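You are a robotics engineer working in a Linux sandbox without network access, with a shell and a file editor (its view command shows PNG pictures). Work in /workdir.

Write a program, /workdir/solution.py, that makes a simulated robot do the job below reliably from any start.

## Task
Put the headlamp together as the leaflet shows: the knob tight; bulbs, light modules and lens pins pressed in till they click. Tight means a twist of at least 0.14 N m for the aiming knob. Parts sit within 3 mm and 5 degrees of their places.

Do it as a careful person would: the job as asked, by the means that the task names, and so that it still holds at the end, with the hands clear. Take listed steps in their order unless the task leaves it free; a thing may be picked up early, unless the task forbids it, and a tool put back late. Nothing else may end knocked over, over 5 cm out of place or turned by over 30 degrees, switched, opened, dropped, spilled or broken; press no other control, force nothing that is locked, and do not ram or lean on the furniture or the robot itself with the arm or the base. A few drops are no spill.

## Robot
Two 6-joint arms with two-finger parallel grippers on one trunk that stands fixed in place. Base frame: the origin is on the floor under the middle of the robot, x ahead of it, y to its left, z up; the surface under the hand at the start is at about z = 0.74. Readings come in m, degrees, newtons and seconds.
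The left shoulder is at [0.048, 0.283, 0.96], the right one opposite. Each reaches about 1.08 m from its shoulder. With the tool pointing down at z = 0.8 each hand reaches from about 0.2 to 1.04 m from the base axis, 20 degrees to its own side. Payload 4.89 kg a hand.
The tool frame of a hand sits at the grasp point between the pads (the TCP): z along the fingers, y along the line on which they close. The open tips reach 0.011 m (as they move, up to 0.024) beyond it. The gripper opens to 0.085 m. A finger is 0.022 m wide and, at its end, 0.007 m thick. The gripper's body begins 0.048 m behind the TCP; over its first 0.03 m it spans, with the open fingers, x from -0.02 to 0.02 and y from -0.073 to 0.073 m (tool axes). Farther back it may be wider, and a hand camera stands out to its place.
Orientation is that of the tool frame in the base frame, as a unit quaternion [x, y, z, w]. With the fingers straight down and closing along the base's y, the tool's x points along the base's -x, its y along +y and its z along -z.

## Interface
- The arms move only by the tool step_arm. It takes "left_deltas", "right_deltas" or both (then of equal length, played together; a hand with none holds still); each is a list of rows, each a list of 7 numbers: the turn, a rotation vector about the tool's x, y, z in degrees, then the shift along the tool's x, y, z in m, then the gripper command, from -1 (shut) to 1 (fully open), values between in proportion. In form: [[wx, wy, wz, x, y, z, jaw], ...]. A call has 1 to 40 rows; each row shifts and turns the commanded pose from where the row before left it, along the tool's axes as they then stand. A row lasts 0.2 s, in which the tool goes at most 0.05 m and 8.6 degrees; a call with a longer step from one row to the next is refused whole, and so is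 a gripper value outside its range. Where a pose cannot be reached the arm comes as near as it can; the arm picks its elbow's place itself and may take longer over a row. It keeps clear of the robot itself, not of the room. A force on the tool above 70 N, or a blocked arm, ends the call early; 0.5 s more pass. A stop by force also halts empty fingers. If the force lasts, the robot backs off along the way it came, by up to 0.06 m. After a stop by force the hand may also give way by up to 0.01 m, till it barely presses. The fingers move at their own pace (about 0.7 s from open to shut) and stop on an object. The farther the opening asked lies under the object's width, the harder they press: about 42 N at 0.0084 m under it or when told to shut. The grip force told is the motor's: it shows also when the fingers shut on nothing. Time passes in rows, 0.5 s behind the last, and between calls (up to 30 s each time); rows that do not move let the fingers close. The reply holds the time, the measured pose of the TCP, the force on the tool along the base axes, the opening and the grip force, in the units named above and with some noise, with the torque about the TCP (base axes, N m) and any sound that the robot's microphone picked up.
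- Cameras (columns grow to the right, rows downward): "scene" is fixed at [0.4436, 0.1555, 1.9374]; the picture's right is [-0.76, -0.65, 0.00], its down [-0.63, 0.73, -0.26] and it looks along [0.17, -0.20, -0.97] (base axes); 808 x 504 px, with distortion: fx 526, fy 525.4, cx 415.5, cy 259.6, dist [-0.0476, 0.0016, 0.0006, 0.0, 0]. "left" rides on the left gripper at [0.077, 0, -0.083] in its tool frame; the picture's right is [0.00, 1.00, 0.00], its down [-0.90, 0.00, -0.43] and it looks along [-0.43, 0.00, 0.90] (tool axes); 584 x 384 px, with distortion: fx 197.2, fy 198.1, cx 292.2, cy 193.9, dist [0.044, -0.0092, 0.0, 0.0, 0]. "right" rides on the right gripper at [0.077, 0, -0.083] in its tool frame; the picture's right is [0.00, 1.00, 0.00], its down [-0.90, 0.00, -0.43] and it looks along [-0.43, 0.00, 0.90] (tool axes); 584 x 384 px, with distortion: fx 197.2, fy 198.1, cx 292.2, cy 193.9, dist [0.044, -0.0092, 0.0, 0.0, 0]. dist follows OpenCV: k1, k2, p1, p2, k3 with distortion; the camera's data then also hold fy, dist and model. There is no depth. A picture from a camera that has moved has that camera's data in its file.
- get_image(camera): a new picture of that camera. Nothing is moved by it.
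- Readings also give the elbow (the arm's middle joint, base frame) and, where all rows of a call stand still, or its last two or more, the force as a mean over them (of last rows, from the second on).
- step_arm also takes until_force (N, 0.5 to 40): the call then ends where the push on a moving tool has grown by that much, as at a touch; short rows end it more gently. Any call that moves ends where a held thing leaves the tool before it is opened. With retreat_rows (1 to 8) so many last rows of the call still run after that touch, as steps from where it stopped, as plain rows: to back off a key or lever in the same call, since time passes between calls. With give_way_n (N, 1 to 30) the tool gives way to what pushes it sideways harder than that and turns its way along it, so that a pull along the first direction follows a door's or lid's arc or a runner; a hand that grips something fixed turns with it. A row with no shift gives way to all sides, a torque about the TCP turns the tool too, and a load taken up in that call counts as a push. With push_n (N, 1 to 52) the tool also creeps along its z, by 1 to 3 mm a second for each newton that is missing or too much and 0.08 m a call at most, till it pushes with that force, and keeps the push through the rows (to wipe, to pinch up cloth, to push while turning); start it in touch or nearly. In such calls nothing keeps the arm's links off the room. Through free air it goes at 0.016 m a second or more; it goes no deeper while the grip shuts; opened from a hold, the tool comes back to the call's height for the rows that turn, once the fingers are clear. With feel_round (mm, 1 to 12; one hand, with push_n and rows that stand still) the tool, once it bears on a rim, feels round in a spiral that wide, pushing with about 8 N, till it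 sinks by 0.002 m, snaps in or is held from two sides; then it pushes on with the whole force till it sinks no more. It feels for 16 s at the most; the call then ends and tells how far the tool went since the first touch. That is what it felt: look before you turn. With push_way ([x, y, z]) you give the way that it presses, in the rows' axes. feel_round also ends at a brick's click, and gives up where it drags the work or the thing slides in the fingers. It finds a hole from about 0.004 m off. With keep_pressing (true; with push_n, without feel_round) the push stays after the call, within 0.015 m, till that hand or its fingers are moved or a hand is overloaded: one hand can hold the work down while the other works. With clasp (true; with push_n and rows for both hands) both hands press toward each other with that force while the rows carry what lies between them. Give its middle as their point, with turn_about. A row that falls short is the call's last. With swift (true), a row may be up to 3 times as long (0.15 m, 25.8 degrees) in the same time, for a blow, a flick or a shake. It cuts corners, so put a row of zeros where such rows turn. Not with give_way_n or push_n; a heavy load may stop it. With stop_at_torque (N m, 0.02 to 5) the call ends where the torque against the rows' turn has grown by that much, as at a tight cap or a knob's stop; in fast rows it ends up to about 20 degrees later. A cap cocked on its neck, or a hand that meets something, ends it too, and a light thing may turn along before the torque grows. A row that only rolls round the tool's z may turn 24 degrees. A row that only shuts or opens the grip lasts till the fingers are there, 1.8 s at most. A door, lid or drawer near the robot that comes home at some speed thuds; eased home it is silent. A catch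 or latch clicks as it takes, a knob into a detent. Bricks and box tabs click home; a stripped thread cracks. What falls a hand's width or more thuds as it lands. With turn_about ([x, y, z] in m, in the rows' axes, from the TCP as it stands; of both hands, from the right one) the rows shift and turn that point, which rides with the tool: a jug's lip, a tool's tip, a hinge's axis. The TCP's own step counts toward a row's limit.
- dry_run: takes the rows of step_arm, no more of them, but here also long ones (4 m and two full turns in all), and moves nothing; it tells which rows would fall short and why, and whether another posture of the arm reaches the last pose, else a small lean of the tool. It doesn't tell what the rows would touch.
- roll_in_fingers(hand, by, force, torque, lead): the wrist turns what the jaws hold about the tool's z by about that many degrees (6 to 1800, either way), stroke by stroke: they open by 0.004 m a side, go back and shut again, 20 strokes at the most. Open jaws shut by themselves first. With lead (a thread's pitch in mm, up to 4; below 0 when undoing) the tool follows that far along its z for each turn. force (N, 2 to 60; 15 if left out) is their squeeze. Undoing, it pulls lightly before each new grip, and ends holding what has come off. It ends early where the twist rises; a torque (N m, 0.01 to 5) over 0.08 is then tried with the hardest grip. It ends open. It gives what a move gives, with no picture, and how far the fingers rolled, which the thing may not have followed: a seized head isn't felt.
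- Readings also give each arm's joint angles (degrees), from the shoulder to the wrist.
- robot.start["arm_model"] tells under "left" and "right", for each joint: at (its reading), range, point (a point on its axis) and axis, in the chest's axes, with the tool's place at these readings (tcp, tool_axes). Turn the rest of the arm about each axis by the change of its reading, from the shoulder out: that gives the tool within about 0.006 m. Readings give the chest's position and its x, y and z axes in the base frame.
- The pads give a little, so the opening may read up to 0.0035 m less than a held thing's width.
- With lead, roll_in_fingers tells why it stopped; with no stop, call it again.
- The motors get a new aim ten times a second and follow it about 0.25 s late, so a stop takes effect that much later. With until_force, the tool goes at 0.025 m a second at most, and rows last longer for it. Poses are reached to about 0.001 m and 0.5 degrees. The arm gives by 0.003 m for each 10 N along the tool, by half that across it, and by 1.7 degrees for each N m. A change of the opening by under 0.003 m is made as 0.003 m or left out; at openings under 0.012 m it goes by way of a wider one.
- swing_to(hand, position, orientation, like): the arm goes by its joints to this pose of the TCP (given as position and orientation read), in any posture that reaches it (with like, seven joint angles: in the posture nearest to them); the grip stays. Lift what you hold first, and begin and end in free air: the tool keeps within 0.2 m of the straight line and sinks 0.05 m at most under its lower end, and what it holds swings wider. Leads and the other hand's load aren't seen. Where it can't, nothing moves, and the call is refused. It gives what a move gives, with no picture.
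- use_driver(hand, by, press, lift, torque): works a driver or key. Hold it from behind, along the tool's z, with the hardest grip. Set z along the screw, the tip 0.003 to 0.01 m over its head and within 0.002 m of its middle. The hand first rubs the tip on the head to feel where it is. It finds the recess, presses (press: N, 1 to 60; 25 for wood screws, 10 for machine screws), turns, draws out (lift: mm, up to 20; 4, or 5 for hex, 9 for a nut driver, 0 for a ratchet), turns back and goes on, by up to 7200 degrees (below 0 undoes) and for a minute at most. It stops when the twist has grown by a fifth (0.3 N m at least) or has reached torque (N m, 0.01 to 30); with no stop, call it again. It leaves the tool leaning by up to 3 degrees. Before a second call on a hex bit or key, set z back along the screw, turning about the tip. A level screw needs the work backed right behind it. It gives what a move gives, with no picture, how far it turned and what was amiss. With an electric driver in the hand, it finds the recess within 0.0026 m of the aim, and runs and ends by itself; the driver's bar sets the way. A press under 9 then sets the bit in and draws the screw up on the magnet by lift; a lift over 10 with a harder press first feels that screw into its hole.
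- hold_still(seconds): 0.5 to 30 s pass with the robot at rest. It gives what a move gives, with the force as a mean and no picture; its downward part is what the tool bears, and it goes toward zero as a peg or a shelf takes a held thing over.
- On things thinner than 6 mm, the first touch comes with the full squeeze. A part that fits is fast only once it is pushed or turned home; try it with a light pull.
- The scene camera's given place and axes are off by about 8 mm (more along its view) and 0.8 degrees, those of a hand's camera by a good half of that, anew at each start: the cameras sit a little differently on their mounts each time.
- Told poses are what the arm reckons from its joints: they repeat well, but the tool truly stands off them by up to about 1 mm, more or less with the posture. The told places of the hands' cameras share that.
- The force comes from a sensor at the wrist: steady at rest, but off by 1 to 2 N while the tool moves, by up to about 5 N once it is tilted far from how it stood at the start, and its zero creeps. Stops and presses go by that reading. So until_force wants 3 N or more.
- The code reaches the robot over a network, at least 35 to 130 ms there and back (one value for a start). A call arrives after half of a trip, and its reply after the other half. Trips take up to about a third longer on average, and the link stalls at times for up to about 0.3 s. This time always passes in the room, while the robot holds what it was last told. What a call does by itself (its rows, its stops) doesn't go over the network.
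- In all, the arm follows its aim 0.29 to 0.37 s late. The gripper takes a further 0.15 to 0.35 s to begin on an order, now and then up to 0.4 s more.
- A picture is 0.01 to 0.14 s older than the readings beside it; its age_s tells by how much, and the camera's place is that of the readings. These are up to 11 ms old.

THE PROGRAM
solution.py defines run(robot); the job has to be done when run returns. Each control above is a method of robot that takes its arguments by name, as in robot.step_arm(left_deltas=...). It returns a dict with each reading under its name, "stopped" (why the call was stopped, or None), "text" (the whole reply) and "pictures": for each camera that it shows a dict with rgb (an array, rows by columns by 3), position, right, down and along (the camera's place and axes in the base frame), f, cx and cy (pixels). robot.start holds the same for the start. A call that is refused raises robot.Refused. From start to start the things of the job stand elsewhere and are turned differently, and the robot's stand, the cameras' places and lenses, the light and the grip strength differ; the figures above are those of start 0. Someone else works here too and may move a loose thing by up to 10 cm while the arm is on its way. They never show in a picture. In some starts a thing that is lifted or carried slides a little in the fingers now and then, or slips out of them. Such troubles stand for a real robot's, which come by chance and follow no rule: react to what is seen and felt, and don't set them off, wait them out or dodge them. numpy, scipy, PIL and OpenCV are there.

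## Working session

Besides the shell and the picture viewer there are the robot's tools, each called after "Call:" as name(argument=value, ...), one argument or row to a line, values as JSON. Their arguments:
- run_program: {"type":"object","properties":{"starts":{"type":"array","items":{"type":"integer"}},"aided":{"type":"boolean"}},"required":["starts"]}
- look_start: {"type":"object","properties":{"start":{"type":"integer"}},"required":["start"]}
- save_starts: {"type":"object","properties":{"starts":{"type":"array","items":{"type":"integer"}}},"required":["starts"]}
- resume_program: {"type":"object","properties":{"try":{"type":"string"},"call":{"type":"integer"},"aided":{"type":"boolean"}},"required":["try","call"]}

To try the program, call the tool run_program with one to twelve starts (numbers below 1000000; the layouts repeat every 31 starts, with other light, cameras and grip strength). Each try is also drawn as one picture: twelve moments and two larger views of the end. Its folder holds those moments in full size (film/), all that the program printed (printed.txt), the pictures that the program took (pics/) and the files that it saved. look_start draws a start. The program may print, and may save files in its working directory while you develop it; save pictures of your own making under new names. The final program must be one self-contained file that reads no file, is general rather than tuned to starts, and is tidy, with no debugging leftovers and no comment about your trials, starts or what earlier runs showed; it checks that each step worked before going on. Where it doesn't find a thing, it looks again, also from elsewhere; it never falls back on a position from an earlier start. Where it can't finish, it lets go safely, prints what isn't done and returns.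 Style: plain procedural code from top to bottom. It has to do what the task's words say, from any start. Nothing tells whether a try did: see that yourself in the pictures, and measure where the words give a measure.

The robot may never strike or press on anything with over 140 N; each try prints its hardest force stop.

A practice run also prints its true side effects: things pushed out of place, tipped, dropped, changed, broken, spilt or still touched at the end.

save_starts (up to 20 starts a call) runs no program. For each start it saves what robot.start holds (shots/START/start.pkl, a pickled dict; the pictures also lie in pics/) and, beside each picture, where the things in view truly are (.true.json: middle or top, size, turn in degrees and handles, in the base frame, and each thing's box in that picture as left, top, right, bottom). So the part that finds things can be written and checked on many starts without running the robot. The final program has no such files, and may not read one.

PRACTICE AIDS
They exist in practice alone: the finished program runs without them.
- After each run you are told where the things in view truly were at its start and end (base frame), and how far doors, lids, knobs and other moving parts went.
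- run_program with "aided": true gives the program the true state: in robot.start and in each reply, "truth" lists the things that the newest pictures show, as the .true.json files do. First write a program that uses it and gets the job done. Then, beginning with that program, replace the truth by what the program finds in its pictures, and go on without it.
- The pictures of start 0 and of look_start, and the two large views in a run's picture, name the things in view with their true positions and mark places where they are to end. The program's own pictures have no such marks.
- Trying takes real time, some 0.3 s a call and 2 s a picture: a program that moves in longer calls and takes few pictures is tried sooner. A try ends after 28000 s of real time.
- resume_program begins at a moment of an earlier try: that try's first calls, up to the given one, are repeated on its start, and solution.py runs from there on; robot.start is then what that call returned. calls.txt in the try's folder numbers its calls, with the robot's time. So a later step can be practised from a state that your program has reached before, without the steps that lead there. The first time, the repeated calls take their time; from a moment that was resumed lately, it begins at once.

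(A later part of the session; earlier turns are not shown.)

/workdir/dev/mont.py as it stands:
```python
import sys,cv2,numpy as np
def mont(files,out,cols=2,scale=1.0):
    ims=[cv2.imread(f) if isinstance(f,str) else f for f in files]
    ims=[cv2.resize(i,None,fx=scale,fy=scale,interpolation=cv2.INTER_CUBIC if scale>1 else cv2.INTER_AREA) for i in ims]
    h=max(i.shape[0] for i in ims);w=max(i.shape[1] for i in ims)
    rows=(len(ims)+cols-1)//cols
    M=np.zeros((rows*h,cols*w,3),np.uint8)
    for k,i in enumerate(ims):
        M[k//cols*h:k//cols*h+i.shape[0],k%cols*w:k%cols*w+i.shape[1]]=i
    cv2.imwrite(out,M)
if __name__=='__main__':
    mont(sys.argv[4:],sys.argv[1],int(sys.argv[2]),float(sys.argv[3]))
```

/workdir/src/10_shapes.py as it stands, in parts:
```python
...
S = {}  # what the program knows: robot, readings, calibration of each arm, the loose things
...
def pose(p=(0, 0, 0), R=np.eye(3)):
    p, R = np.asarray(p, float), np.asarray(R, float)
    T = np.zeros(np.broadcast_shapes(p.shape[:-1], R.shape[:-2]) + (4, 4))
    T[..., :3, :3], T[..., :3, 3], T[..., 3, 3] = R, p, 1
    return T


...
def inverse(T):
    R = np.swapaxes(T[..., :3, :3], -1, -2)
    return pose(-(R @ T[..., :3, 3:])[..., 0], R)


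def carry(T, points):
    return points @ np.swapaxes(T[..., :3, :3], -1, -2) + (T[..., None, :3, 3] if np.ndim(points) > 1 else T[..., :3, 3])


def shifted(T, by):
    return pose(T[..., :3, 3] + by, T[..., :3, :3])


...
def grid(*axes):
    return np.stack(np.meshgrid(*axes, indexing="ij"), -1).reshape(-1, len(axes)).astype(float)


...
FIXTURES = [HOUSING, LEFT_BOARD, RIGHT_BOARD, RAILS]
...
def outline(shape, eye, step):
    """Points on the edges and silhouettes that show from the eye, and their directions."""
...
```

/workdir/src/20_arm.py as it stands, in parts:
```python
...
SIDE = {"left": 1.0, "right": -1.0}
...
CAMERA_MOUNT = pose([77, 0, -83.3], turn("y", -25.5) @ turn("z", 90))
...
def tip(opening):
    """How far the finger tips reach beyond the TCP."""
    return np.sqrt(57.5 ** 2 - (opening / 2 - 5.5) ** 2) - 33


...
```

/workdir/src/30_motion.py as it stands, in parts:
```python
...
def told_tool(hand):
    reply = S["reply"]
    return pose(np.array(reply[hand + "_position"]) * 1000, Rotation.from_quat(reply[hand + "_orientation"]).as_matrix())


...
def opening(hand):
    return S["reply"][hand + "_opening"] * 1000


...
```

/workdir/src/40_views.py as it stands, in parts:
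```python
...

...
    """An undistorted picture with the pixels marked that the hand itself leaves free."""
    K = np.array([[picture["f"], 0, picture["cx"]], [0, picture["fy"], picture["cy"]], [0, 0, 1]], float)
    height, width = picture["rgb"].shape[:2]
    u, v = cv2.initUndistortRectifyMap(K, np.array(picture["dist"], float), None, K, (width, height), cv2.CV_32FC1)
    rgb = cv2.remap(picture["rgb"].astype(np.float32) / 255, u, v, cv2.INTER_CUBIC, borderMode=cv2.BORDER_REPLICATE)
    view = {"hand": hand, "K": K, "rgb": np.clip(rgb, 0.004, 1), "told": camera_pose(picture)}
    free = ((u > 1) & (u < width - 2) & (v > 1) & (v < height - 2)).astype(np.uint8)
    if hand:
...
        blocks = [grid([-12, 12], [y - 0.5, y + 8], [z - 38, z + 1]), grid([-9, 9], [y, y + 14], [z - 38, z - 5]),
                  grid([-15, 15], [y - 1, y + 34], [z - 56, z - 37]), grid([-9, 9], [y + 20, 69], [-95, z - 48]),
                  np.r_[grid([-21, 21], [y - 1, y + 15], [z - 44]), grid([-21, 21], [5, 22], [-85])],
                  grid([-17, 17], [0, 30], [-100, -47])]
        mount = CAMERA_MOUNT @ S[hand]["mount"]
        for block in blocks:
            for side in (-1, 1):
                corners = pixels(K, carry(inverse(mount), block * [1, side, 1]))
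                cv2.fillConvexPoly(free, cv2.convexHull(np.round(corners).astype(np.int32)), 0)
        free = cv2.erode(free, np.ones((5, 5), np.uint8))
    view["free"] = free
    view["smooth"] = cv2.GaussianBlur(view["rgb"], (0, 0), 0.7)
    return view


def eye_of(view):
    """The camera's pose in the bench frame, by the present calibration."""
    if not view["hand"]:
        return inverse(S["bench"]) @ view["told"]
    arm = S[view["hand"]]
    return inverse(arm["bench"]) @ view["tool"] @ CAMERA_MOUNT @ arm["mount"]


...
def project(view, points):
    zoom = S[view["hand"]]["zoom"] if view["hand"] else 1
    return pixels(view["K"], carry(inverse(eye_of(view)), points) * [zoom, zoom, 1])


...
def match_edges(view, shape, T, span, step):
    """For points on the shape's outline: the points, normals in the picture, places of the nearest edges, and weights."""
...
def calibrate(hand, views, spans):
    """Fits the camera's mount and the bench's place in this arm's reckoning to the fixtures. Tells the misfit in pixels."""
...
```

```bash
cd /workdir && cat src/20_arm.py src/25_room.py src/30_motion.py
```

```text
# ---------------------------------------------------------------- the arms

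SIDE = {"left": 1.0, "right": -1.0}
JOINT_LIMITS = np.array([[-165, -85, 12, -60, 20, -170], [165, 105, 158, 265, 160, 170]])
TOOL_DOWN = np.diag([-1.0, 1.0, -1.0])
CAMERA_MOUNT = pose([77, 0, -83.3], turn("y", -25.5) @ turn("z", 90))
FULLY_OPEN = 85.0


def tip(opening):
    """How far the finger tips reach beyond the TCP."""
    return np.sqrt(57.5 ** 2 - (opening / 2 - 5.5) ** 2) - 33


def arm_base(hand):
    return np.array([60, 420 * SIDE[hand], 960])


def joints_for(hand, T):
    """Joint angles for tool poses (NaN out of reach), and points along the wrist and the forearm in the base frame."""
    T, side = S[hand]["bench"] @ T, SIDE[hand]
    x, y, z, p = (T[..., :3, i] for i in range(4))
    wrist = p - 242 * z - arm_base(hand)
    with np.errstate(invalid="ignore"):
        heading = np.arctan2(wrist[..., 1], wrist[..., 0]) + side * np.arcsin(134 / np.hypot(wrist[..., 0], wrist[..., 1]))
        ahead = np.stack([np.cos(heading), np.sin(heading), 0 * heading], -1)
        across = np.cross(UP, ahead)
        link = unit(np.cross(z, across))
        knuckle = wrist - 100 * link
        out, high = (knuckle * ahead).sum(-1), knuckle[..., 2]
        bend = np.arccos((out ** 2 + high ** 2 - 425 ** 2 - 392 ** 2) / (2 * 425 * 392))
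        lean = np.arctan2(out, high) - np.arctan2(392 * np.sin(bend), 425 + 392 * np.cos(bend))
        angles = [-side * heading, lean, bend, lean + bend + np.arctan2(link[..., 2], (link * ahead).sum(-1)),
                  np.arccos(-side * (z * across).sum(-1)), -side * np.arctan2((y * link).sum(-1), -(x * link).sum(-1))]
    elbow = 425 * (np.sin(lean)[..., None] * ahead + np.cos(lean)[..., None] * UP)
    forearm = knuckle + 127 * side * across
    links = [wrist + 55 * z, wrist, knuckle, (knuckle + forearm) / 2, forearm, (3 * forearm + elbow) / 4, (forearm + elbow) / 2]
    return np.degrees(np.stack(angles, -1)), np.stack(links, -2) + arm_base(hand)


def tool_for(hand, joints):
    """Tool poses for joint angles."""
    side = SIDE[hand]
    q = np.radians(joints).T[..., None]
    ahead = np.cos(q[0]) * [1, 0, 0] - side * np.sin(q[0]) * np.array([0, 1, 0])
    across = np.cross(UP, ahead)
    link = np.cos(q[3] - q[1] - q[2]) * ahead + np.sin(q[3] - q[1] - q[2]) * UP
    z = -side * np.cos(q[4]) * across + np.sin(q[4]) * np.cross(across, link)
    x = -np.cos(q[5]) * link + side * np.sin(q[5]) * np.cross(z, link)
    p = (arm_base(hand) + (425 * np.sin(q[1]) + 392 * np.sin(q[1] + q[2])) * ahead - 134 * side * across
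         + (425 * np.cos(q[1]) + 392 * np.cos(q[1] + q[2])) * UP + 100 * link + 242 * z)
    return inverse(S[hand]["bench"]) @ pose(p, np.stack([x, np.cross(z, x), z], -1))


def hand_points(opening):
    """Points on the fingers and points on the rest of the hand, in the tool frame."""
    y, z = opening / 2, tip(opening)
    fingers = np.concatenate([grid([-11, -5.5, 0, 5.5, 11], [y, y + 3.5, y + 7], [z]),
                              grid([-11, 11], [y, y + 7], z - np.array([4, 8, 13, 19, 27, 36])),
                              grid([-8, 0, 8], [y + 13], z - np.array([6, 12, 20, 30])),
                              grid([-14, 0, 14], [y + 1, y + 9, y + 17], [z - 38]),
                              grid([-14, 14], [y + 25], [z - 43]), grid([-14, 0, 14], [y + 32], [z - 47])])
    ring = turn("z", np.arange(0, 180, 22.5)) @ np.array([38, 0, 0])
    body = np.concatenate([grid([-20, 20], [y + 7], [z - 46]), grid([-20, 20], [y / 2 + 10], [z / 2 - 60]),
                           grid([-7, 7], [y / 2 + 50], [z - 65]), grid([-7, 7], [67], [z - 90]),
                           grid([-15, 15], [0, 18], [-48]), grid([66, 82, 98], [0, 15], [-84, -112]), grid([50], [6], [-105]),
                           grid([-56, -35], [0, 18], [-83, -120])] + [ring + [0, 0, level] for level in (-98, -125, -155)])
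    return [np.concatenate([points, points * [1, -1, 1]]) for points in (fingers, body)]


# ---------------------------------------------------------------- free room above the bench

MAP_CORNER = np.array([-400, -720])
MAP_SIZE = (900, 1440)
MARGINS = (0, 1, 2, 3, 5, 8, 14)


def disc(radius):
    return (np.hypot(*np.mgrid[-radius:radius + 1, -radius:radius + 1]) <= radius + 0.3).astype(np.uint8)


def skin(shape, step):
    """Points all over the shape's surface."""
    corners = np.array([[[x - max(a, b if form == "cone" else 0), y - (b if form == "box" else max(a, b)), z0],
                         [x + max(a, b if form == "cone" else 0), y + (b if form == "box" else max(a, b)), z1]]
                        for form, x, y, z0, z1, a, b, _ in shape])
    low, high = corners[:, 0].min(0), corners[:, 1].max(0)
    points = grid(*(np.linspace(a, b, int((b - a) / step) + 2) for a, b in zip(low, high))).astype(np.float32)
    d = depth(shape, points)
    return points[(d < 0.15) & (d > -step)]


def stamp(points):
    """The heights of a body seen from above, widened by each margin, and where they belong in the map."""
    cells = np.round(points[:, :2] - MAP_CORNER).astype(int)
    inside = ((cells > MARGINS[-1]) & (cells < np.array(MAP_SIZE) - MARGINS[-1] - 1)).all(1)
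    if not inside.any():
        return (slice(None), slice(0), slice(0)), np.zeros((len(MARGINS), 0, 0), np.float32)
    cells, low = cells[inside], cells[inside].min(0) - MARGINS[-1]
    patch = np.full(cells.max(0) - low + MARGINS[-1] + 1, -100, np.float32)
    np.maximum.at(patch, tuple((cells - low).T), points[inside, 2])
    window = (slice(None), *(slice(a, a + n) for a, n in zip(low, patch.shape)))
    return window, np.array([cv2.dilate(patch, disc(margin)) for margin in MARGINS])


def map_fixtures():
    """Heights of all that stays put: table, fixtures, leaflet, wall, and what may stand on the tables at the sides."""
    x, y = np.mgrid[:MAP_SIZE[0], :MAP_SIZE[1]] + MAP_CORNER[:, None, None]
    ground = np.where(x > TABLE[0] - 10, 0, -100).astype(np.float32)
    ground[abs(y) > TABLE[3] + 30] = 90
    ground = np.where((x > 170) & (y > -310) & (y < 180), np.minimum((x - 165) * 2, 290), ground)
    ground[x > TABLE[1] + 30] = 800
    for _, cx, cy, _, top, a, b, colour in (body for shape in FIXTURES for body in shape if body[0] == "box"):
        area = (abs(x - cx) <= a) & (abs(y - cy) <= b)
        if colour != "hole":
            ground[area] = np.maximum(ground[area], top)
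    ground[(abs(x) < 54) & (abs(y) < 116)] = 36.5
    ground[np.hypot(x - STUD[0], y - STUD[1]) < 3] = 62
    S["fixed heights"] = np.array([cv2.dilate(ground.astype(np.float32), disc(margin)) for margin in MARGINS])


def map_room(leave_out=()):
    """Heights of the fixtures and of the loose things."""
    heights = S["fixed heights"].copy()
    for thing in S["things"]:
        if thing["pose"] is not None and not thing["hand"] and not any(thing is other for other in leave_out):
            if thing.get("stamped") is not thing["pose"]:
                thing["stamped"], thing["stamp"] = thing["pose"], stamp(carry(thing["pose"], S["skins"][thing["kind"]]))
            window, patch = thing["stamp"]
            heights[window] = np.maximum(heights[window], patch)
    S["heights"] = heights
    S["wide heights"] = cv2.dilate(np.ascontiguousarray(heights[-1, ::10, ::10]), disc(4))


def height_at(points, margin=0):
    cells = np.clip(np.round(points[..., :2] - MAP_CORNER), 0, np.array(MAP_SIZE) - 1).astype(int)
    return S["heights"][MARGINS.index(margin)][cells[..., 0], cells[..., 1]]


def headroom(T, points, margin):
    """By how much the lowest of the points, carried by each pose, clears what lies within the margin."""
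    world = carry(T, points)
    return (world[..., 2] - height_at(world, margin)).min(-1)


def arm_room(hand, T):
    """By how much the wrist and the forearm clear the bench at each tool pose; far below zero where the arm cannot be."""
    joints, links = joints_for(hand, T)
    possible = ((joints > JOINT_LIMITS[0]) & (joints < JOINT_LIMITS[1])).all(-1)
    links = np.nan_to_num(links)
    possible &= ((links[..., 0] > 240) | (links[..., 2] > 880)).all(-1)
    for name in SIDE:
        axis = np.linalg.norm((links - arm_base(name))[..., :2], axis=-1)
        possible &= ((axis > 190) | (links[..., 2] > 1150))[..., :3].all(-1)
    world = carry(inverse(S[hand]["bench"]), links)
    cells = np.clip(np.round((world[..., :2] - MAP_CORNER) / 10), 0, np.array(S["wide heights"].shape) - 1).astype(int)
    return np.where(possible, (world[..., 2] - 60 - S["wide heights"][cells[..., 0], cells[..., 1]]).min(-1), -1e3)


def lift_needed(T, width, load, gap):
    """How far each tool pose must be raised for the hand and its load to pass everything with that gap."""
    fingers, body = hand_points(width)
    points = np.concatenate([fingers[::2], body, load])
    return np.maximum(gap - headroom(T, points, MARGINS[-1]), 0)


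# ---------------------------------------------------------------- moving

class Trouble(Exception):
    """A step did not go as planned."""


def act(control, **arguments):
    try:
        S["reply"] = getattr(S["robot"], control)(**arguments)
    except S["robot"].Refused as refusal:
        raise Trouble(f"the robot refused: {refusal}")
    return S["reply"]


def told_tool(hand):
    reply = S["reply"]
    return pose(np.array(reply[hand + "_position"]) * 1000, Rotation.from_quat(reply[hand + "_orientation"]).as_matrix())


def tool(hand):
    return inverse(S[hand]["bench"]) @ told_tool(hand)


def opening(hand):
    return S["reply"][hand + "_opening"] * 1000


def held(hand):
    return next((thing for thing in S["things"] if thing["hand"] == hand), None)


def load_points(hand):
    thing = held(hand)
    return carry(inverse(thing["grasp"]), S["hulls"][thing["kind"]]) if thing else np.zeros((0, 3))


def play(hand, poses, **options):
    """Runs one row for each pose. Tells why the move ended early, or None."""
    jaw = float(np.clip(S[hand]["jaw"] / FULLY_OPEN * 2 - 1, -1, 1))
    steps = inverse(np.concatenate([tool(hand)[None], poses[:-1]])) @ poses
    rows = np.c_[Rotation.from_matrix(steps[:, :3, :3]).as_rotvec(degrees=True), steps[:, :3, 3] / 1000]
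    rows = [row + [jaw] for row in np.where(abs(rows) < 1e-7, 0, rows).tolist()]
    for first in range(0, len(rows), 40):
        stopped = act("step_arm", **{hand + "_deltas": rows[first:first + 40]}, **options)["stopped"]
        if stopped:
            break
    thing = held(hand)
    if thing and (opening(hand) < thing["width"] - 3 or "left the tool" in (stopped or "")):
        thing["hand"], thing["pose"], thing["last"] = None, None, (tool(hand) @ inverse(thing["grasp"]))[:3, 3]
        raise Trouble(f"the {thing['kind']} slipped out of the fingers")
    return stopped


def along(path, speed, ease=True):
    """Poses along a path, a row apart, setting out and arriving gently."""
    turns = Rotation.from_matrix(path[:, :3, :3])
    steps = turns[:-1].inv() * turns[1:]
    effort = np.maximum(np.linalg.norm(np.diff(path[:, :3, 3], axis=0), axis=1) / speed, np.degrees(steps.magnitude()) / 8)
    effort = np.r_[0, np.cumsum(effort + 1e-6)]
    count = int(np.ceil(effort[-1])) + 2 * (ease and effort[-1] > 0.7)
    rates = np.minimum(np.minimum(np.arange(count) + 1, count - np.arange(count)) / 3, 1) if ease else np.ones(count)
    at = np.interp(np.cumsum(rates) / rates.sum() * effort[-1], effort, np.arange(len(path)))
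    i = np.minimum(at.astype(int), len(path) - 2)
    part = (at - i)[:, None]
    return pose(path[i, :3, 3] * (1 - part) + path[i + 1, :3, 3] * part,
                (turns[i] * Rotation.from_rotvec(steps[i].as_rotvec() * part)).as_matrix())


def move(hand, goal, speed=25, **options):
    """Goes straight to a pose, at so many mm a row."""
    return play(hand, along(np.array([tool(hand), goal]), speed, "until_force" not in options), **options)


def settle(hand, goal):
    for _ in range(2):
        error = inverse(tool(hand)) @ goal
        if np.linalg.norm(error[:3, 3]) > 0.45 or angle_of(error[:3, :3]) > 0.3:
            move(hand, goal)


def set_jaw(hand, width):
    S[hand]["jaw"] = width
    play(hand, tool(hand)[None])


def route(hand, start, goal, width, load, gap):
    """A path from over the start to over the goal that keeps as low as the gap allows, or None."""
    ends = joints_for(hand, np.array([start, goal]))[0]
    if np.isnan(ends).any():
        return None
    span = np.linalg.norm(goal[:3, 3] - start[:3, 3])
    s = np.linspace(0, 1, 2 + int(max(span / 8, abs(ends[1] - ends[0]).max() / 2.5)))[:, None]
    swung = tool_for(hand, ends[0] + s * (ends[1] - ends[0]))
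    straight = pose(start[:3, 3] + s * (goal[:3, 3] - start[:3, 3]), swung[:, :3, :3])
    for path in (straight, swung):
        for extra in (0, 40, 100):
            room = arm_room(hand, path)
            level = path[:, 2, 3] + np.maximum(lift_needed(path, width, load, gap + extra), np.where(room > -500, 10 - room, 0))
            level = (level - 4 * abs(np.arange(len(s)) - np.arange(len(s))[:, None])).max(1)
            raised = shifted(path, (level - path[:, 2, 3])[:, None] * UP)
            steps = abs(np.diff(joints_for(hand, raised)[0], axis=0))
            if (arm_room(hand, raised)[1:] > 0).all() and steps.max() < 20:
                return raised
    return None


def travel(hand, goal, width=None):
    """Goes up, across and down to a pose in free air, and opens empty fingers to that width on the way."""
    other = "left" if hand == "right" else "right"
    if not S[other]["parked"] and not S[hand]["parking"]:
        park(other)
    map_room()
    S[hand]["parked"] = False
    loaded = held(hand) is not None
    path = route(hand, tool(hand), goal, max(opening(hand), width or 0), load_points(hand), 14 if loaded else 25)
    if path is None:
        raise Trouble("there is no way to the next pose")
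    if path[0, 2, 3] > tool(hand)[2, 3] + 2:
        move(hand, path[0], 20)
    if width is not None:
        S[hand]["jaw"] = width
    stopped = play(hand, along(np.concatenate([tool(hand)[None], path[1:]]), 30 if loaded else 42))
    if not stopped and path[-1, 2, 3] > goal[2, 3] + 0.5:
        stopped = move(hand, goal, 15)
    if stopped or np.linalg.norm(tool(hand)[:3, 3] - goal[:3, 3]) > 8:
        raise Trouble(f"the {hand} arm did not get to its pose ({stopped})")


def park(hand):
    S[hand]["parking"] = True
    try:
        travel(hand, tool_for(hand, np.array([[-60.0, -10, 112, 102, 90, -30]]))[0])
    finally:
        S[hand]["parking"] = False
    S[hand]["parked"] = True
```

```bash
cd /workdir && cat src/40_views.py src/45_look.py dev/lib.py dev/collect.py dev/last.sh dev/out.sh
```

```text
# ---------------------------------------------------------------- pictures

def camera_pose(picture):
    axes = np.array([picture["right"], picture["down"], picture["along"]], float).T
    return pose(np.array(picture["position"]) * 1000, Rotation.from_matrix(axes).as_matrix())


def make_view(picture, hand, opening):
    """An undistorted picture with the pixels marked that the hand itself leaves free."""
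    K = np.array([[picture["f"], 0, picture["cx"]], [0, picture["fy"], picture["cy"]], [0, 0, 1]], float)
    height, width = picture["rgb"].shape[:2]
    u, v = cv2.initUndistortRectifyMap(K, np.array(picture["dist"], float), None, K, (width, height), cv2.CV_32FC1)
    rgb = cv2.remap(picture["rgb"].astype(np.float32) / 255, u, v, cv2.INTER_CUBIC, borderMode=cv2.BORDER_REPLICATE)
    view = {"hand": hand, "K": K, "rgb": np.clip(rgb, 0.004, 1), "told": camera_pose(picture)}
    free = ((u > 1) & (u < width - 2) & (v > 1) & (v < height - 2)).astype(np.uint8)
    if hand:
        view["tool"] = shifted(view["told"], -S[hand]["camera offset"]) @ inverse(CAMERA_MOUNT)
        y, z = opening / 2, tip(opening)
        blocks = [grid([-12, 12], [y - 0.5, y + 8], [z - 38, z + 1]), grid([-9, 9], [y, y + 14], [z - 38, z - 5]),
                  grid([-15, 15], [y - 1, y + 34], [z - 56, z - 37]), grid([-9, 9], [y + 20, 69], [-95, z - 48]),
                  np.r_[grid([-21, 21], [y - 1, y + 15], [z - 44]), grid([-21, 21], [5, 22], [-85])],
                  grid([-17, 17], [0, 30], [-100, -47])]
        mount = CAMERA_MOUNT @ S[hand]["mount"]
        for block in blocks:
            for side in (-1, 1):
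                corners = pixels(K, carry(inverse(mount), block * [1, side, 1]))
                cv2.fillConvexPoly(free, cv2.convexHull(np.round(corners).astype(np.int32)), 0)
        free = cv2.erode(free, np.ones((5, 5), np.uint8))
    view["free"] = free
    view["smooth"] = cv2.GaussianBlur(view["rgb"], (0, 0), 0.7)
    return view


def eye_of(view):
    """The camera's pose in the bench frame, by the present calibration."""
    if not view["hand"]:
        return inverse(S["bench"]) @ view["told"]
    arm = S[view["hand"]]
    return inverse(arm["bench"]) @ view["tool"] @ CAMERA_MOUNT @ arm["mount"]


def pixels(K, points):
    return points[..., :2] / np.maximum(points[..., 2:], 1) * [K[0, 0], K[1, 1]] + K[:2, 2]


def project(view, points):
    zoom = S[view["hand"]]["zoom"] if view["hand"] else 1
    return pixels(view["K"], carry(inverse(eye_of(view)), points) * [zoom, zoom, 1])


def sample(image, uv, outside=0):
    flat = uv.reshape(-1, 2).astype(np.float32)
    flat = np.r_[flat, np.zeros((-len(flat) % 1000, 2), np.float32)].reshape(-1, 1000, 2)
    values = cv2.remap(image, flat, None, cv2.INTER_LINEAR, borderValue=(outside,) * 4)
    return values.reshape(-1, *image.shape[2:])[:uv[..., 0].size].reshape(uv.shape[:-1] + image.shape[2:])


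def find_bench(views):
    """Sets the bench frame roughly, by the two wooden boards and the dark housing. Tells how well they matched."""
    S["bench"] = pose([0, 0, 740])
    for hand in SIDE:
        S[hand]["bench"] = S["bench"]
    xs, ys = np.arange(0, 1400, 5), np.arange(-1200, 1200, 5)
    cells = grid(xs, ys, [18])
    sums, weights = np.zeros((len(cells), 2)), np.full(len(cells), 0.3)
    for view in views:
        rgb = view["smooth"] / np.median(view["smooth"][view["free"] > 0], axis=0)
        red, green, blue = rgb.transpose(2, 0, 1)
        wood = np.clip((red - blue) / (red + blue) / 0.2, 0, 1) * (abs(2 * green - red - blue) < 0.4 * (red - blue))
        light = rgb.mean(2) / np.percentile(rgb.mean(2)[view["free"] > 0], 75)
        uv = project(view, cells)
        seen = sample(view["free"], uv)
        sums += seen[:, None] * sample(np.dstack([wood, np.clip((0.65 - light) / 0.2, 0, 1)]).astype(np.float32), uv)
        weights += seen
    maps = (sums / weights[:, None]).reshape(len(xs), len(ys), 2).astype(np.float32)
    offsets = np.arange(-450, 451, 5)
    best = (-1, None)
    for yaw in np.arange(-90, 90, 1.5):
        points = grid(offsets, offsets, [15]) @ turn("z", yaw)
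        score = 0
        for shape, channel in (([LEFT_BOARD[0]], 0), ([RIGHT_BOARD[0]], 0), ([HOUSING[1]], 1)):
            d = depth(shape, points).reshape(len(offsets), -1)
            inside, around = d < 0, (d > 3) & (d < 30)
            kernel = (inside / inside.sum() - around / around.sum()).astype(np.float32)
            score = score + cv2.filter2D(maps[..., channel], -1, kernel, borderType=cv2.BORDER_CONSTANT) / 3
        i, j = np.unravel_index(score.argmax(), score.shape)
        if score[i, j] > best[0]:
            best = (score[i, j], pose([xs[i], ys[j], 740], turn("z", yaw)))
    S["bench"] = S["left"]["bench"] = S["right"]["bench"] = best[1]
    return best[0]


def match_edges(view, shape, T, span, step):
    """For points on the shape's outline: the points, normals in the picture, places of the nearest edges, and weights."""
    eye = eye_of(view)
    points, ways = outline(shape, carry(inverse(T), eye[:3, 3]), step)
    world = carry(T, points)
    uv = project(view, world)
    along = unit(project(view, carry(T, points + ways)) - uv)
    normal = along[:, ::-1] * [1, -1]
    s = np.arange(-span - 2, span + 2.01, 0.5)
    lines = uv[:, None] + s[:, None] * normal[:, None]
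    profile = sum(sample(view["smooth"], lines + k * along[:, None]) for k in (-0.8, 0, 0.8)) / 3
    slope = np.linalg.norm(profile[:, 2:] - profile[:, :-2], axis=2)
    contrast = slope / np.sqrt(np.linalg.norm(profile[:, 1:-1], axis=2) + 1e-4)
    peak = (slope[:, 1:-1] >= slope[:, :-2]) & (slope[:, 1:-1] > slope[:, 2:])
    merit = np.sqrt(contrast[:, 1:-1]) * peak * np.exp(-0.5 * (s[2:-2] / (0.6 * span + 0.5)) ** 2)
    rows, i = np.arange(len(uv)), merit.argmax(1) + 1
    before, at, after = slope[rows, i - 1], slope[rows, i], slope[rows, i + 1]
    offset = np.clip(s[i + 1] + 0.25 * (before - after) / np.minimum(before - 2 * at + after, -1e-9), -span, span)
    weight = np.clip((contrast[rows, i] - 0.012) / 0.03, 0, 1) * (merit.max(1) > 0)
    weight *= sample(view["free"], uv) * (carry(inverse(eye), world)[:, 2] > 30)
    keep = weight > 0
    return points[keep], normal[keep], ((uv * normal).sum(1) + offset)[keep], weight[keep]


def robust_step(residuals, weight, spread, start, scale):
    """One robust Gauss-Newton step; the unknowns stand at start and are expected within spread of zero."""
    n = len(spread)
    r = residuals(np.zeros(n))
    J = np.array([(residuals(d) - r) / 0.02 for d in np.diag(spread) * 0.02]).T
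    x = np.zeros(n)
    for _ in range(8):
        w = weight / (1 + ((r + J @ x) / scale) ** 2)
        x = -np.linalg.solve(J.T @ (J * w[:, None]) + np.eye(n), J.T @ (w * r) + start / spread)
    return x * spread, r + J @ x


def calibrate(hand, views, spans):
    """Fits the camera's mount and the bench's place in this arm's reckoning to the fixtures. Tells the misfit in pixels."""
    arm = S[hand]
    spread = np.array([0.6, 0.6, 0.6, 3, 3, 3, 0.004, 30, 30, 0.3, 3])

    def apply(x):
        arm["mount"], arm["zoom"] = pose(x[3:6], twist(x[:3])), 1 + x[6]
        arm["bench"] = S["bench"] @ pose(x[7:10], turn("z", x[10]))

    for span in spans:
        matches = [(view, match_edges(view, shape, pose(), span, 4)) for view in views for shape in FIXTURES]

        def residuals(dx):
            apply(arm["errors"] + dx)
            return np.concatenate([(project(view, m[0]) * m[1]).sum(1) - m[2] for view, m in matches])

        dx, misfit = robust_step(residuals, np.concatenate([m[3] for _, m in matches]), spread, arm["errors"], span / 5)
        arm["errors"] = arm["errors"] + dx
        apply(arm["errors"])
    return np.median(abs(misfit))


def take_view(hand):
    picture = S["robot"].get_image(camera=hand)["pictures"][hand]
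    view = make_view(picture, hand, opening(hand))
    S["views"].append(view)
    return view


def viewpoint(hand, target, distance, yaw, lean=0):
    """The tool pose that comes nearest to seeing the target from that distance, yaw and lean, and how far it is from it."""
    options = grid(np.arange(-180, 180, 15), (0, -20, 20, -35), (0, -25, 25), (0, 40, 90))
    R = turn("z", yaw + options[:, 0]) @ TOOL_DOWN @ turn("y", lean + options[:, 1]) @ turn("x", options[:, 2])
    aim = carry(CAMERA_MOUNT, unit(np.array([0, -0.33, 1])) * (distance + options[:, 3:]))
    T = pose(target - (R @ aim[..., None])[..., 0], R)
    cost = abs(options) @ [1 / 60, 1 / 20, 1 / 15, 1 / 50]
    cost[(arm_room(hand, T) < 10) | (lift_needed(T, FULLY_OPEN, load_points(hand), 20) > 0)] = np.inf
    return T[cost.argmin()], cost.min()


def look(hand, target, distance, yaw, lean=0):
    """Takes a view of the target, or None where the arm finds no pose for it."""
    map_room()
    T, cost = viewpoint(hand, np.array(target, float), distance, yaw, lean)
    if cost == np.inf:
        return None
    travel(hand, T, None if held(hand) else FULLY_OPEN)
    return take_view(hand)


import glob,pickle,sys,time,json
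sys.path.insert(0,'/workdir/dev')
from mont import mont
for f in sorted(glob.glob('/workdir/src/[0-9]*.py')): exec(compile(open(f).read(),f,'exec'))
np.set_printoptions(precision=2,suppress=True,linewidth=170)
def init(start):
    S.clear()
    for h in SIDE:
        T=pose(np.array(start[h+'_position'])*1000,Rotation.from_quat(start[h+'_orientation']).as_matrix())
        S[h]={'camera offset':camera_pose(start['pictures'][h])[:3,3]-(T@CAMERA_MOUNT)[:3,3],'mount':pose(),'zoom':1,'errors':np.zeros(11)}
    return [make_view(p,c if c in SIDE else None,85) for c,p in start['pictures'].items()]
def bgr(a,g=.75): return (255*np.clip(a,0,1)**g).astype(np.uint8)[:,:,::-1].copy()
def ortho(v,x0,x1,y0,y1,z,res):
    xs,ys=np.arange(x1,x0,-res),np.arange(y1,y0,-res);uv=project(v,grid(xs,ys,[z])).reshape(len(xs),len(ys),2).astype(np.float32)
    return cv2.remap(v['rgb'],uv,None,cv2.INTER_CUBIC),cv2.remap(v['free'],uv,None,cv2.INTER_NEAREST)
def draw(v,shape,T,im,scale,col=(0,255,0),o=(0,0)):
    P,_=outline(shape,carry(inverse(T),eye_of(v)[:3,3]),2)
    for u in (project(v,carry(T,P))+.5-o)*scale-.5:
        if abs(u).max()<1e4: cv2.circle(im,tuple(int(round(a)) for a in u),0,col,-1)
    return im
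import pickle
def run(robot):
    S.update(robot=robot,reply=robot.start,things=[],views=[])
    act('hold_still',seconds=0.5)
    for h in SIDE:
        S[h]={'camera offset':np.zeros(3),'mount':pose(),'zoom':1,'errors':np.zeros(11),'jaw':85,'parked':False,'parking':False}
    V=[make_view(p,c if c in SIDE else None,85) for c,p in robot.start['pictures'].items()]
    print('bench',find_bench(V),S['bench'][:3,3])
    for v in V:
        if v['hand']: calibrate(v['hand'],[v],(8,5,3,2))
    map_fixtures();map_room()
    log=[];get=robot.get_image
    def shot(h,tag,*a):
        try:
            map_room();T,cost=viewpoint(h,np.array(a[0],float),*a[1:])
            if cost==np.inf: print('none',h,a);return
            travel(h,T,85)
        except Trouble as e: print('TROUBLE',h,a,e,S['reply']['text'][-300:]);return
        p=get(camera=h)['pictures'][h];log.append(dict(pic=p,hand=h,tag=tag,args=a,cost=cost,told=told_tool(h),opening=opening(h)))

    plan={'left':[],'right':[]}
    for x,yaw,ys in((-170,0,(-400,-200,0,200,400)),(40,180,(400,200,0,-200,-400))):
        for y in ys:
            c={h:viewpoint(h,np.array([x,y,0.]),250,yaw)[1]-SIDE[h]*carry(S['bench'],np.array([x,y,0.]))[1]/300 for h in SIDE}
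            plan[min(c,key=c.get)].append(((x,y,0),250,yaw,0))
    for h in SIDE:
        for a in plan[h]: shot(h,'survey',*a)
        if plan[h]:
            for a in(((0,0,40),170,90,0),((0,0,40),190,0,-20),((0,0,40),170,-90,0)): shot(h,'housing',*a)
    park('right');park('left')
    log.append(dict(pic=get(camera='scene')['pictures']['scene'],hand=None,tag='scene'))
    pickle.dump(dict(log=log,start={k:v for k,v in robot.start.items()},bench=S['bench']),open('log.pkl','wb'))
# usage: last.sh cols scale crop(y0,y1,x0,x1) [which]
d=$(ls -d /workdir/runs/*/ | tail -1)
python3 - "$d" "$@" <<'P'
import sys,glob,cv2
sys.path.insert(0,'/workdir/dev')
from mont import mont
import numpy as np
d=sys.argv[1];cols=int(sys.argv[2]);sc=float(sys.argv[3]);c=eval(sys.argv[4]) if len(sys.argv)>4 else (0,999,0,999)
f=[x for x in sorted(glob.glob(d+'pics/*.png')) if not x.split('/')[-1].startswith('000')]
if len(sys.argv)>5: f=eval('f'+sys.argv[5])
ims=[]
f=[x for x in f if "scene" not in x]
for x in f:
    im=cv2.imread(x)
    if 'scene' not in x: im=cv2.rotate(im[c[0]:c[1],c[2]:c[3]],cv2.ROTATE_180)
    im=(255*(im/255.)**.75).astype(np.uint8);cv2.putText(im,x.split('/')[-1][:-4],(2,10),0,.35,(0,255,255));ims.append(im)
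mont(ims,'/workdir/view/a.png',cols,sc);print(len(f))
P
d=$(ls -d /workdir/runs/*/ | tail -1); echo $d; cut -c1-${1:-420} $d/printed.txt
```

```bash
cd /workdir && python3 - <<'P'
import re
s=open('src/40_views.py').read()
s=s.replace('''def make_view(picture, hand, opening):
    """An undistorted picture with the pixels marked that the hand itself leaves free."""''','''def make_view(picture, hand):
    """An undistorted picture with the pixels marked that the hand itself leaves free."""''')
s=s.replace('''        view["tool"] = shifted(view["told"], -S[hand]["camera offset"]) @ inverse(CAMERA_MOUNT)
        y, z = opening / 2, tip(opening)
''','''        view["tool"] = pose(told_tool(hand)[:3, 3], (view["told"] @ inverse(CAMERA_MOUNT))[:3, :3])
        y, z = opening(hand) / 2, tip(opening(hand))
''')
open('src/40_views.py','w').write(s)
s=open('src/45_look.py').read()
s=s.replace("make_view(picture, hand, opening(hand))","make_view(picture, hand)")
open('src/45_look.py','w').write(s)
P
cat > dev/lib.py <<'P'
import glob,pickle,sys,time,json,os
sys.path.insert(0,'/workdir/dev')
from mont import mont
for f in sorted(glob.glob('/workdir/src/[0-8]*.py')): exec(compile(open(f).read(),f,'exec'))
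np.set_printoptions(precision=2,suppress=True,linewidth=170)
def init(start):
    S.clear();S['reply']=dict(start);S['things']=[];S['views']=[]
    for h in SIDE:
        S[h]={'mount':pose(),'zoom':1,'errors':np.zeros(11),'jaw':85,'parked':False,'parking':False}
    return [make_view(p,c if c in SIDE else None) for c,p in start['pictures'].items()]
def fake(h,T,w):
    S['reply'][h+'_position']=T[:3,3]/1000;S['reply'][h+'_orientation']=Rotation.from_matrix(T[:3,:3]).as_quat();S['reply'][h+'_opening']=w/1000
LOGS={int(f.split('start')[-1].split('/')[0]):f for f in sorted(glob.glob('/workdir/runs/01[456]_*/log.pkl'))}
def load(n):
    d=pickle.load(open(LOGS[n],'rb'));V0=init(d['start']);S['bench']=d['bench']
    for h in SIDE: S[h]['bench']=S['bench']
    V=[]
    for e in d['log']:
        if e['hand']: fake(e['hand'],e['told'],e['opening'])
        v=make_view(e['pic'],e['hand']);v['tag']=e['tag'];v['args']=e.get('args');V.append(v)
    return V0,V
def truth(n):
    out={}
    for f in glob.glob(f'/workdir/shots/{n%31}/pics/000_*.true.json'):
        d=json.load(open(f))
        for t in (d if isinstance(d,list) else d.get('things',d.get('truth',[]))): out[t['name']]=t
    return out
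def bgr(a,g=.75): return (255*np.clip(a,0,1)**g).astype(np.uint8)[:,:,::-1].copy()
def ortho(v,x0,x1,y0,y1,z,res):
    xs,ys=np.arange(x1,x0,-res),np.arange(y1,y0,-res);uv=project(v,grid(xs,ys,[z])).reshape(len(xs),len(ys),2).astype(np.float32)
    return cv2.remap(v['rgb'],uv,None,cv2.INTER_CUBIC),cv2.remap(v['free'],uv,None,cv2.INTER_NEAREST)
def draw(v,shape,T,im,scale,col=(0,255,0),o=(0,0)):
    P,_=outline(shape,carry(inverse(T),eye_of(v)[:3,3]),2)
    for u in (project(v,carry(T,P))+.5-o)*scale-.5:
        if abs(u).max()<1e4: cv2.circle(im,tuple(int(round(a)) for a in u),0,col,-1)
    return im
P
head -c 900 shots/0/pics/000_scene.true.json; echo
cat > dev/c1.py <<'P'
exec(open('/workdir/dev/lib.py').read())
for n in sorted(LOGS):
    V0,V=load(n)
    for h in SIDE:
        vs=[v for v in V0 if v['hand']==h]; t=time.time()
        m0=calibrate(h,vs,(8,5,3,2));e0=S[h]['errors'].copy()
        vs+=[v for v in V if v['hand']==h]
        m=calibrate(h,vs,(6,4,3,2,1.5))
        print(n,h[0],len(vs),'%.2f %.2f'%(m0,m),S[h]['errors']*[1,1,1,1,1,1,1000,1,1,1,1],'d0',(e0-S[h]['errors'])[7:],'%.1fs'%(time.time()-t))
P
python3 dev/c1.py
```

```text
{"time_s": 0.0, "things": [{"name": "reflector bowl", "centre": [0.728, 0.123, 0.758], "size": [0.058, 0.058, 0.036], "yaw": -6.0, "tilt": 0, "foot_top_z": [0.74, 0.776], "box": [315, 287, 341, 314]}, {"name": "reflector bowl", "centre": [0.864, 0.13, 0.758], "size": [0.058, 0.058, 0.036], "yaw": 83.0, "tilt": 0, "foot_top_z": [0.74, 0.776], "box": [268, 252, 295, 278]}, {"name": "reflector bowl", "centre": [0.883, 0.026, 0.758], "size": [0.058, 0.058, 0.036], "yaw": 155.0, "tilt": 0, "foot_top_z": [0.74, 0.776], "box": [295, 214, 321, 239]}, {"name": "projector lens", "centre": [0.677, 0.428, 0.753], "size": [0.058, 0.058, 0.026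], "yaw": -37.0, "tilt": 0, "foot_top_z": [0.74, 0.766], "box": [236, 410, 255, 428]}, {"name": "amber cover", "centre": [0.849, 0.268, 0.748], "size": [0.058, 0.058, 0.015], "yaw": -155.0, "tilt": 0, "foot_top_z": [0.74, 0.755]}, {"name": "headlamp mask", "centr
0 l 8 0.26 0.42 [ 0.2  -0.1  -0.17  0.5  -0.36  3.01  2.55 -2.92  1.73 -0.34 -0.01] d0 [-1.01 -1.05  0.37 -0.1 ] 1.1s
0 r 10 0.26 0.42 [ 0.47 -0.01 -0.53 -0.28  0.79  1.71  2.38 -0.    2.01 -0.18  0.06] d0 [ 0.59 -2.45  0.2  -0.41] 1.3s
2 l 8 0.72 0.31 [  0.21  -0.1    0.03   2.17   1.05   3.47   4.05  -5.55 -10.17  -0.74   0.01] d0 [-1.38  0.73  0.74  0.1 ] 1.1s
2 r 10 0.23 0.50 [ -0.25  -0.37  -0.36  -3.6    1.35  -1.87   0.22   1.15 -10.     0.44   0.01] d0 [ 0.55  2.29 -0.47 -0.13] 1.3s
3 l 10 0.26 0.32 [-0.07 -0.22  0.15 -1.92 -1.05  3.71  4.19  4.95 -5.06 -0.87 -0.02] d0 [-0.23  2.76  0.9   0.19] 1.4s
3 r 8 0.35 0.45 [-0.02  0.04  0.08 -3.42  1.67 -5.26 -2.97  7.91 -8.14 -0.1  -0.07] d0 [ 0.65 -0.16  0.03  0.16] 1.1s
4 l 10 0.25 0.32 [-0.32  0.01 -0.31 -2.86 -1.29 -1.63  1.94  5.08  0.21  0.07 -0.01] d0 [ 0.33  1.27 -0.08 -0.28] 1.3s
4 r 8 0.23 0.49 [ 0.34  0.05 -0.51 -0.05  2.1   2.97  7.99 -0.74  0.34  0.06  0.15] d0 [-0.24 -1.99 -0.03 -0.45] 1.1s
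9 l 1 1.03 0.61 [-0.06  1.03  0.51  0.01  1.53 -3.15  1.36 -1.3  -3.56 -0.04  0.66] d0 [ 6.66 -6.47  0.02  1.58] 0.2s
9 r 14 0.19 0.35 [-0.47  0.21  0.22  1.45 -3.33  8.12  4.55  9.57 -5.13 -0.28 -0.02] d0 [ 0.24 -0.45  0.35  0.15] 1.8s
10 l 10 0.20 0.29 [ 0.27  0.17 -0.24  1.15  2.34  0.77  4.4  -0.02  5.04 -0.54  0.04] d0 [-2.31 -2.22  0.53 -0.32] 1.4s
10 r 8 0.26 0.37 [ -0.27  -0.24  -0.09   1.78   4.39 -11.31   3.49  -0.18   5.    -0.87   0.05] d0 [ 0.25 -2.72  0.75  0.09] 1.1s
12 l 10 0.28 0.48 [-0.06 -0.44  0.04  0.71 -0.05  7.12  5.88  5.28  4.75 -0.52 -0.07] d0 [-1.33  0.44  0.57  0.14] 1.2s
12 r 8 0.36 0.40 [  0.33  -0.31  -0.05   1.23   1.3  -11.97   3.53  10.06   4.82  -0.15   0.  ] d0 [ 3.52 -1.9   0.07  0.15] 1.0s
16 l 10 0.43 0.44 [-0.21 -0.58 -0.09  3.44  1.21  2.34  2.34  9.75 10.23 -0.19  0.01] d0 [-1.64  1.1   0.2  -0.16] 1.2s
16 r 8 0.49 0.34 [-0.14 -0.42 -0.16 -0.   -3.22 -4.87  4.44  9.42  4.38 -0.64 -0.02] d0 [-1.91 -0.61  0.61 -0.  ] 1.0s
19 l 1 0.69 0.29 [-0.38 -0.08 -0.14  0.04  2.46 -4.98  1.34 -2.57 -8.58 -0.06 -1.66] d0 [-0.96  1.88 -0.03  0.45] 0.2s
19 r 14 0.56 0.88 [ -0.11  -0.14   0.03   1.27   1.93 -12.32  -7.31  -4.5   -6.68   0.14  -1.2 ] d0 [ 0.81  6.08 -0.26  0.36] 1.6s
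22 l 10 0.28 0.32 [ 0.08  0.36 -0.24 -0.66 -4.16  1.98  4.14  5.29  5.23 -0.57  0.01] d0 [ 3.31 -2.47  0.61 -0.41] 1.2s
22 r 8 0.49 0.72 [ 0.24  0.51 -0.07  4.32 -5.96  5.1  16.61 -3.86 15.69  0.05  0.03] d0 [-0.05  1.26  0.03 -0.89] 0.9s
28 l 10 0.70 0.85 [ 0.62  0.07 -0.34 -4.92 -0.21 -2.2  -1.93 -4.69 -6.34 -0.33 -0.07] d0 [-0.29  0.19  0.32 -0.08] 1.2s
28 r 8 1.15 1.02 [ 0.13  1.18  1.03  1.48 -3.8   9.47 -0.89 -5.86  5.63 -0.06  0.7 ] d0 [-0.52  0.73  0.14 -0.19] 1.0s
30 l 12 0.23 0.32 [ 0.29  0.18 -0.53 -0.96  1.54 -7.5   4.55 -0.32  4.86 -0.09 -0.  ] d0 [-0.24 -1.22  0.03 -0.53] 1.4s
30 r 6 0.38 0.42 [ 0.64  0.47 -0.15 -1.22  5.43 -4.34  4.6   0.05  5.02 -0.52 -0.02] d0 [-0.99 -0.46  0.47 -0.37] 0.8s
```

```bash
cd /workdir && sed -i 's/spread = np.array(\[0.6, 0.6, 0.6, 3, 3, 3, 0.004, 30, 30, 0.3, 3\])/spread = np.array([0.6, 0.6, 0.6, 4, 4, 8, 0.004, 30, 30, 0.3, 3])/' src/40_views.py && cat > dev/c2.py <<'P'
exec(open('/workdir/dev/lib.py').read())
n=int(sys.argv[1]);h=sys.argv[2]
V0,V=load(n)
vs=[v for v in V0 if v['hand']==h]+[v for v in V if v['hand']==h]
m=calibrate(h,vs,(10,8,6,4,3,2,1.5));print(m,S[h]['errors'])
ims=[]
for v in vs[:int(sys.argv[3]) if len(sys.argv)>3 else 9]:
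    im=bgr(v['rgb'])
    for sh in FIXTURES: draw(v,sh,pose(),im,1)
    ims.append(im)
    M=[match_edges(v,sh,pose(),3,4) for sh in FIXTURES]
    r=np.concatenate([(project(v,m[0])*m[1]).sum(1)-m[2] for m in M]);print(v.get('tag'),len(r),np.median(abs(r)))
mont(ims,'/workdir/view/a.png',3,1)
P
python3 dev/c2.py 28 left
```

```text
0.5915898300636846 [ 0.59  0.26 -0.31 -1.3   3.91 -1.4   0.   -0.31 -1.95 -0.1  -0.08]
None 1320 0.8371385112404823
survey 1096 0.8845687843859196
survey 867 0.8117335140705109
survey 494 0.8562815710902214
survey 480 0.9555248692631721
survey 761 0.731624960899353
survey 1278 0.9135103970766068
housing 592 0.5546751189976931
housing 947 0.5581107698380947
```

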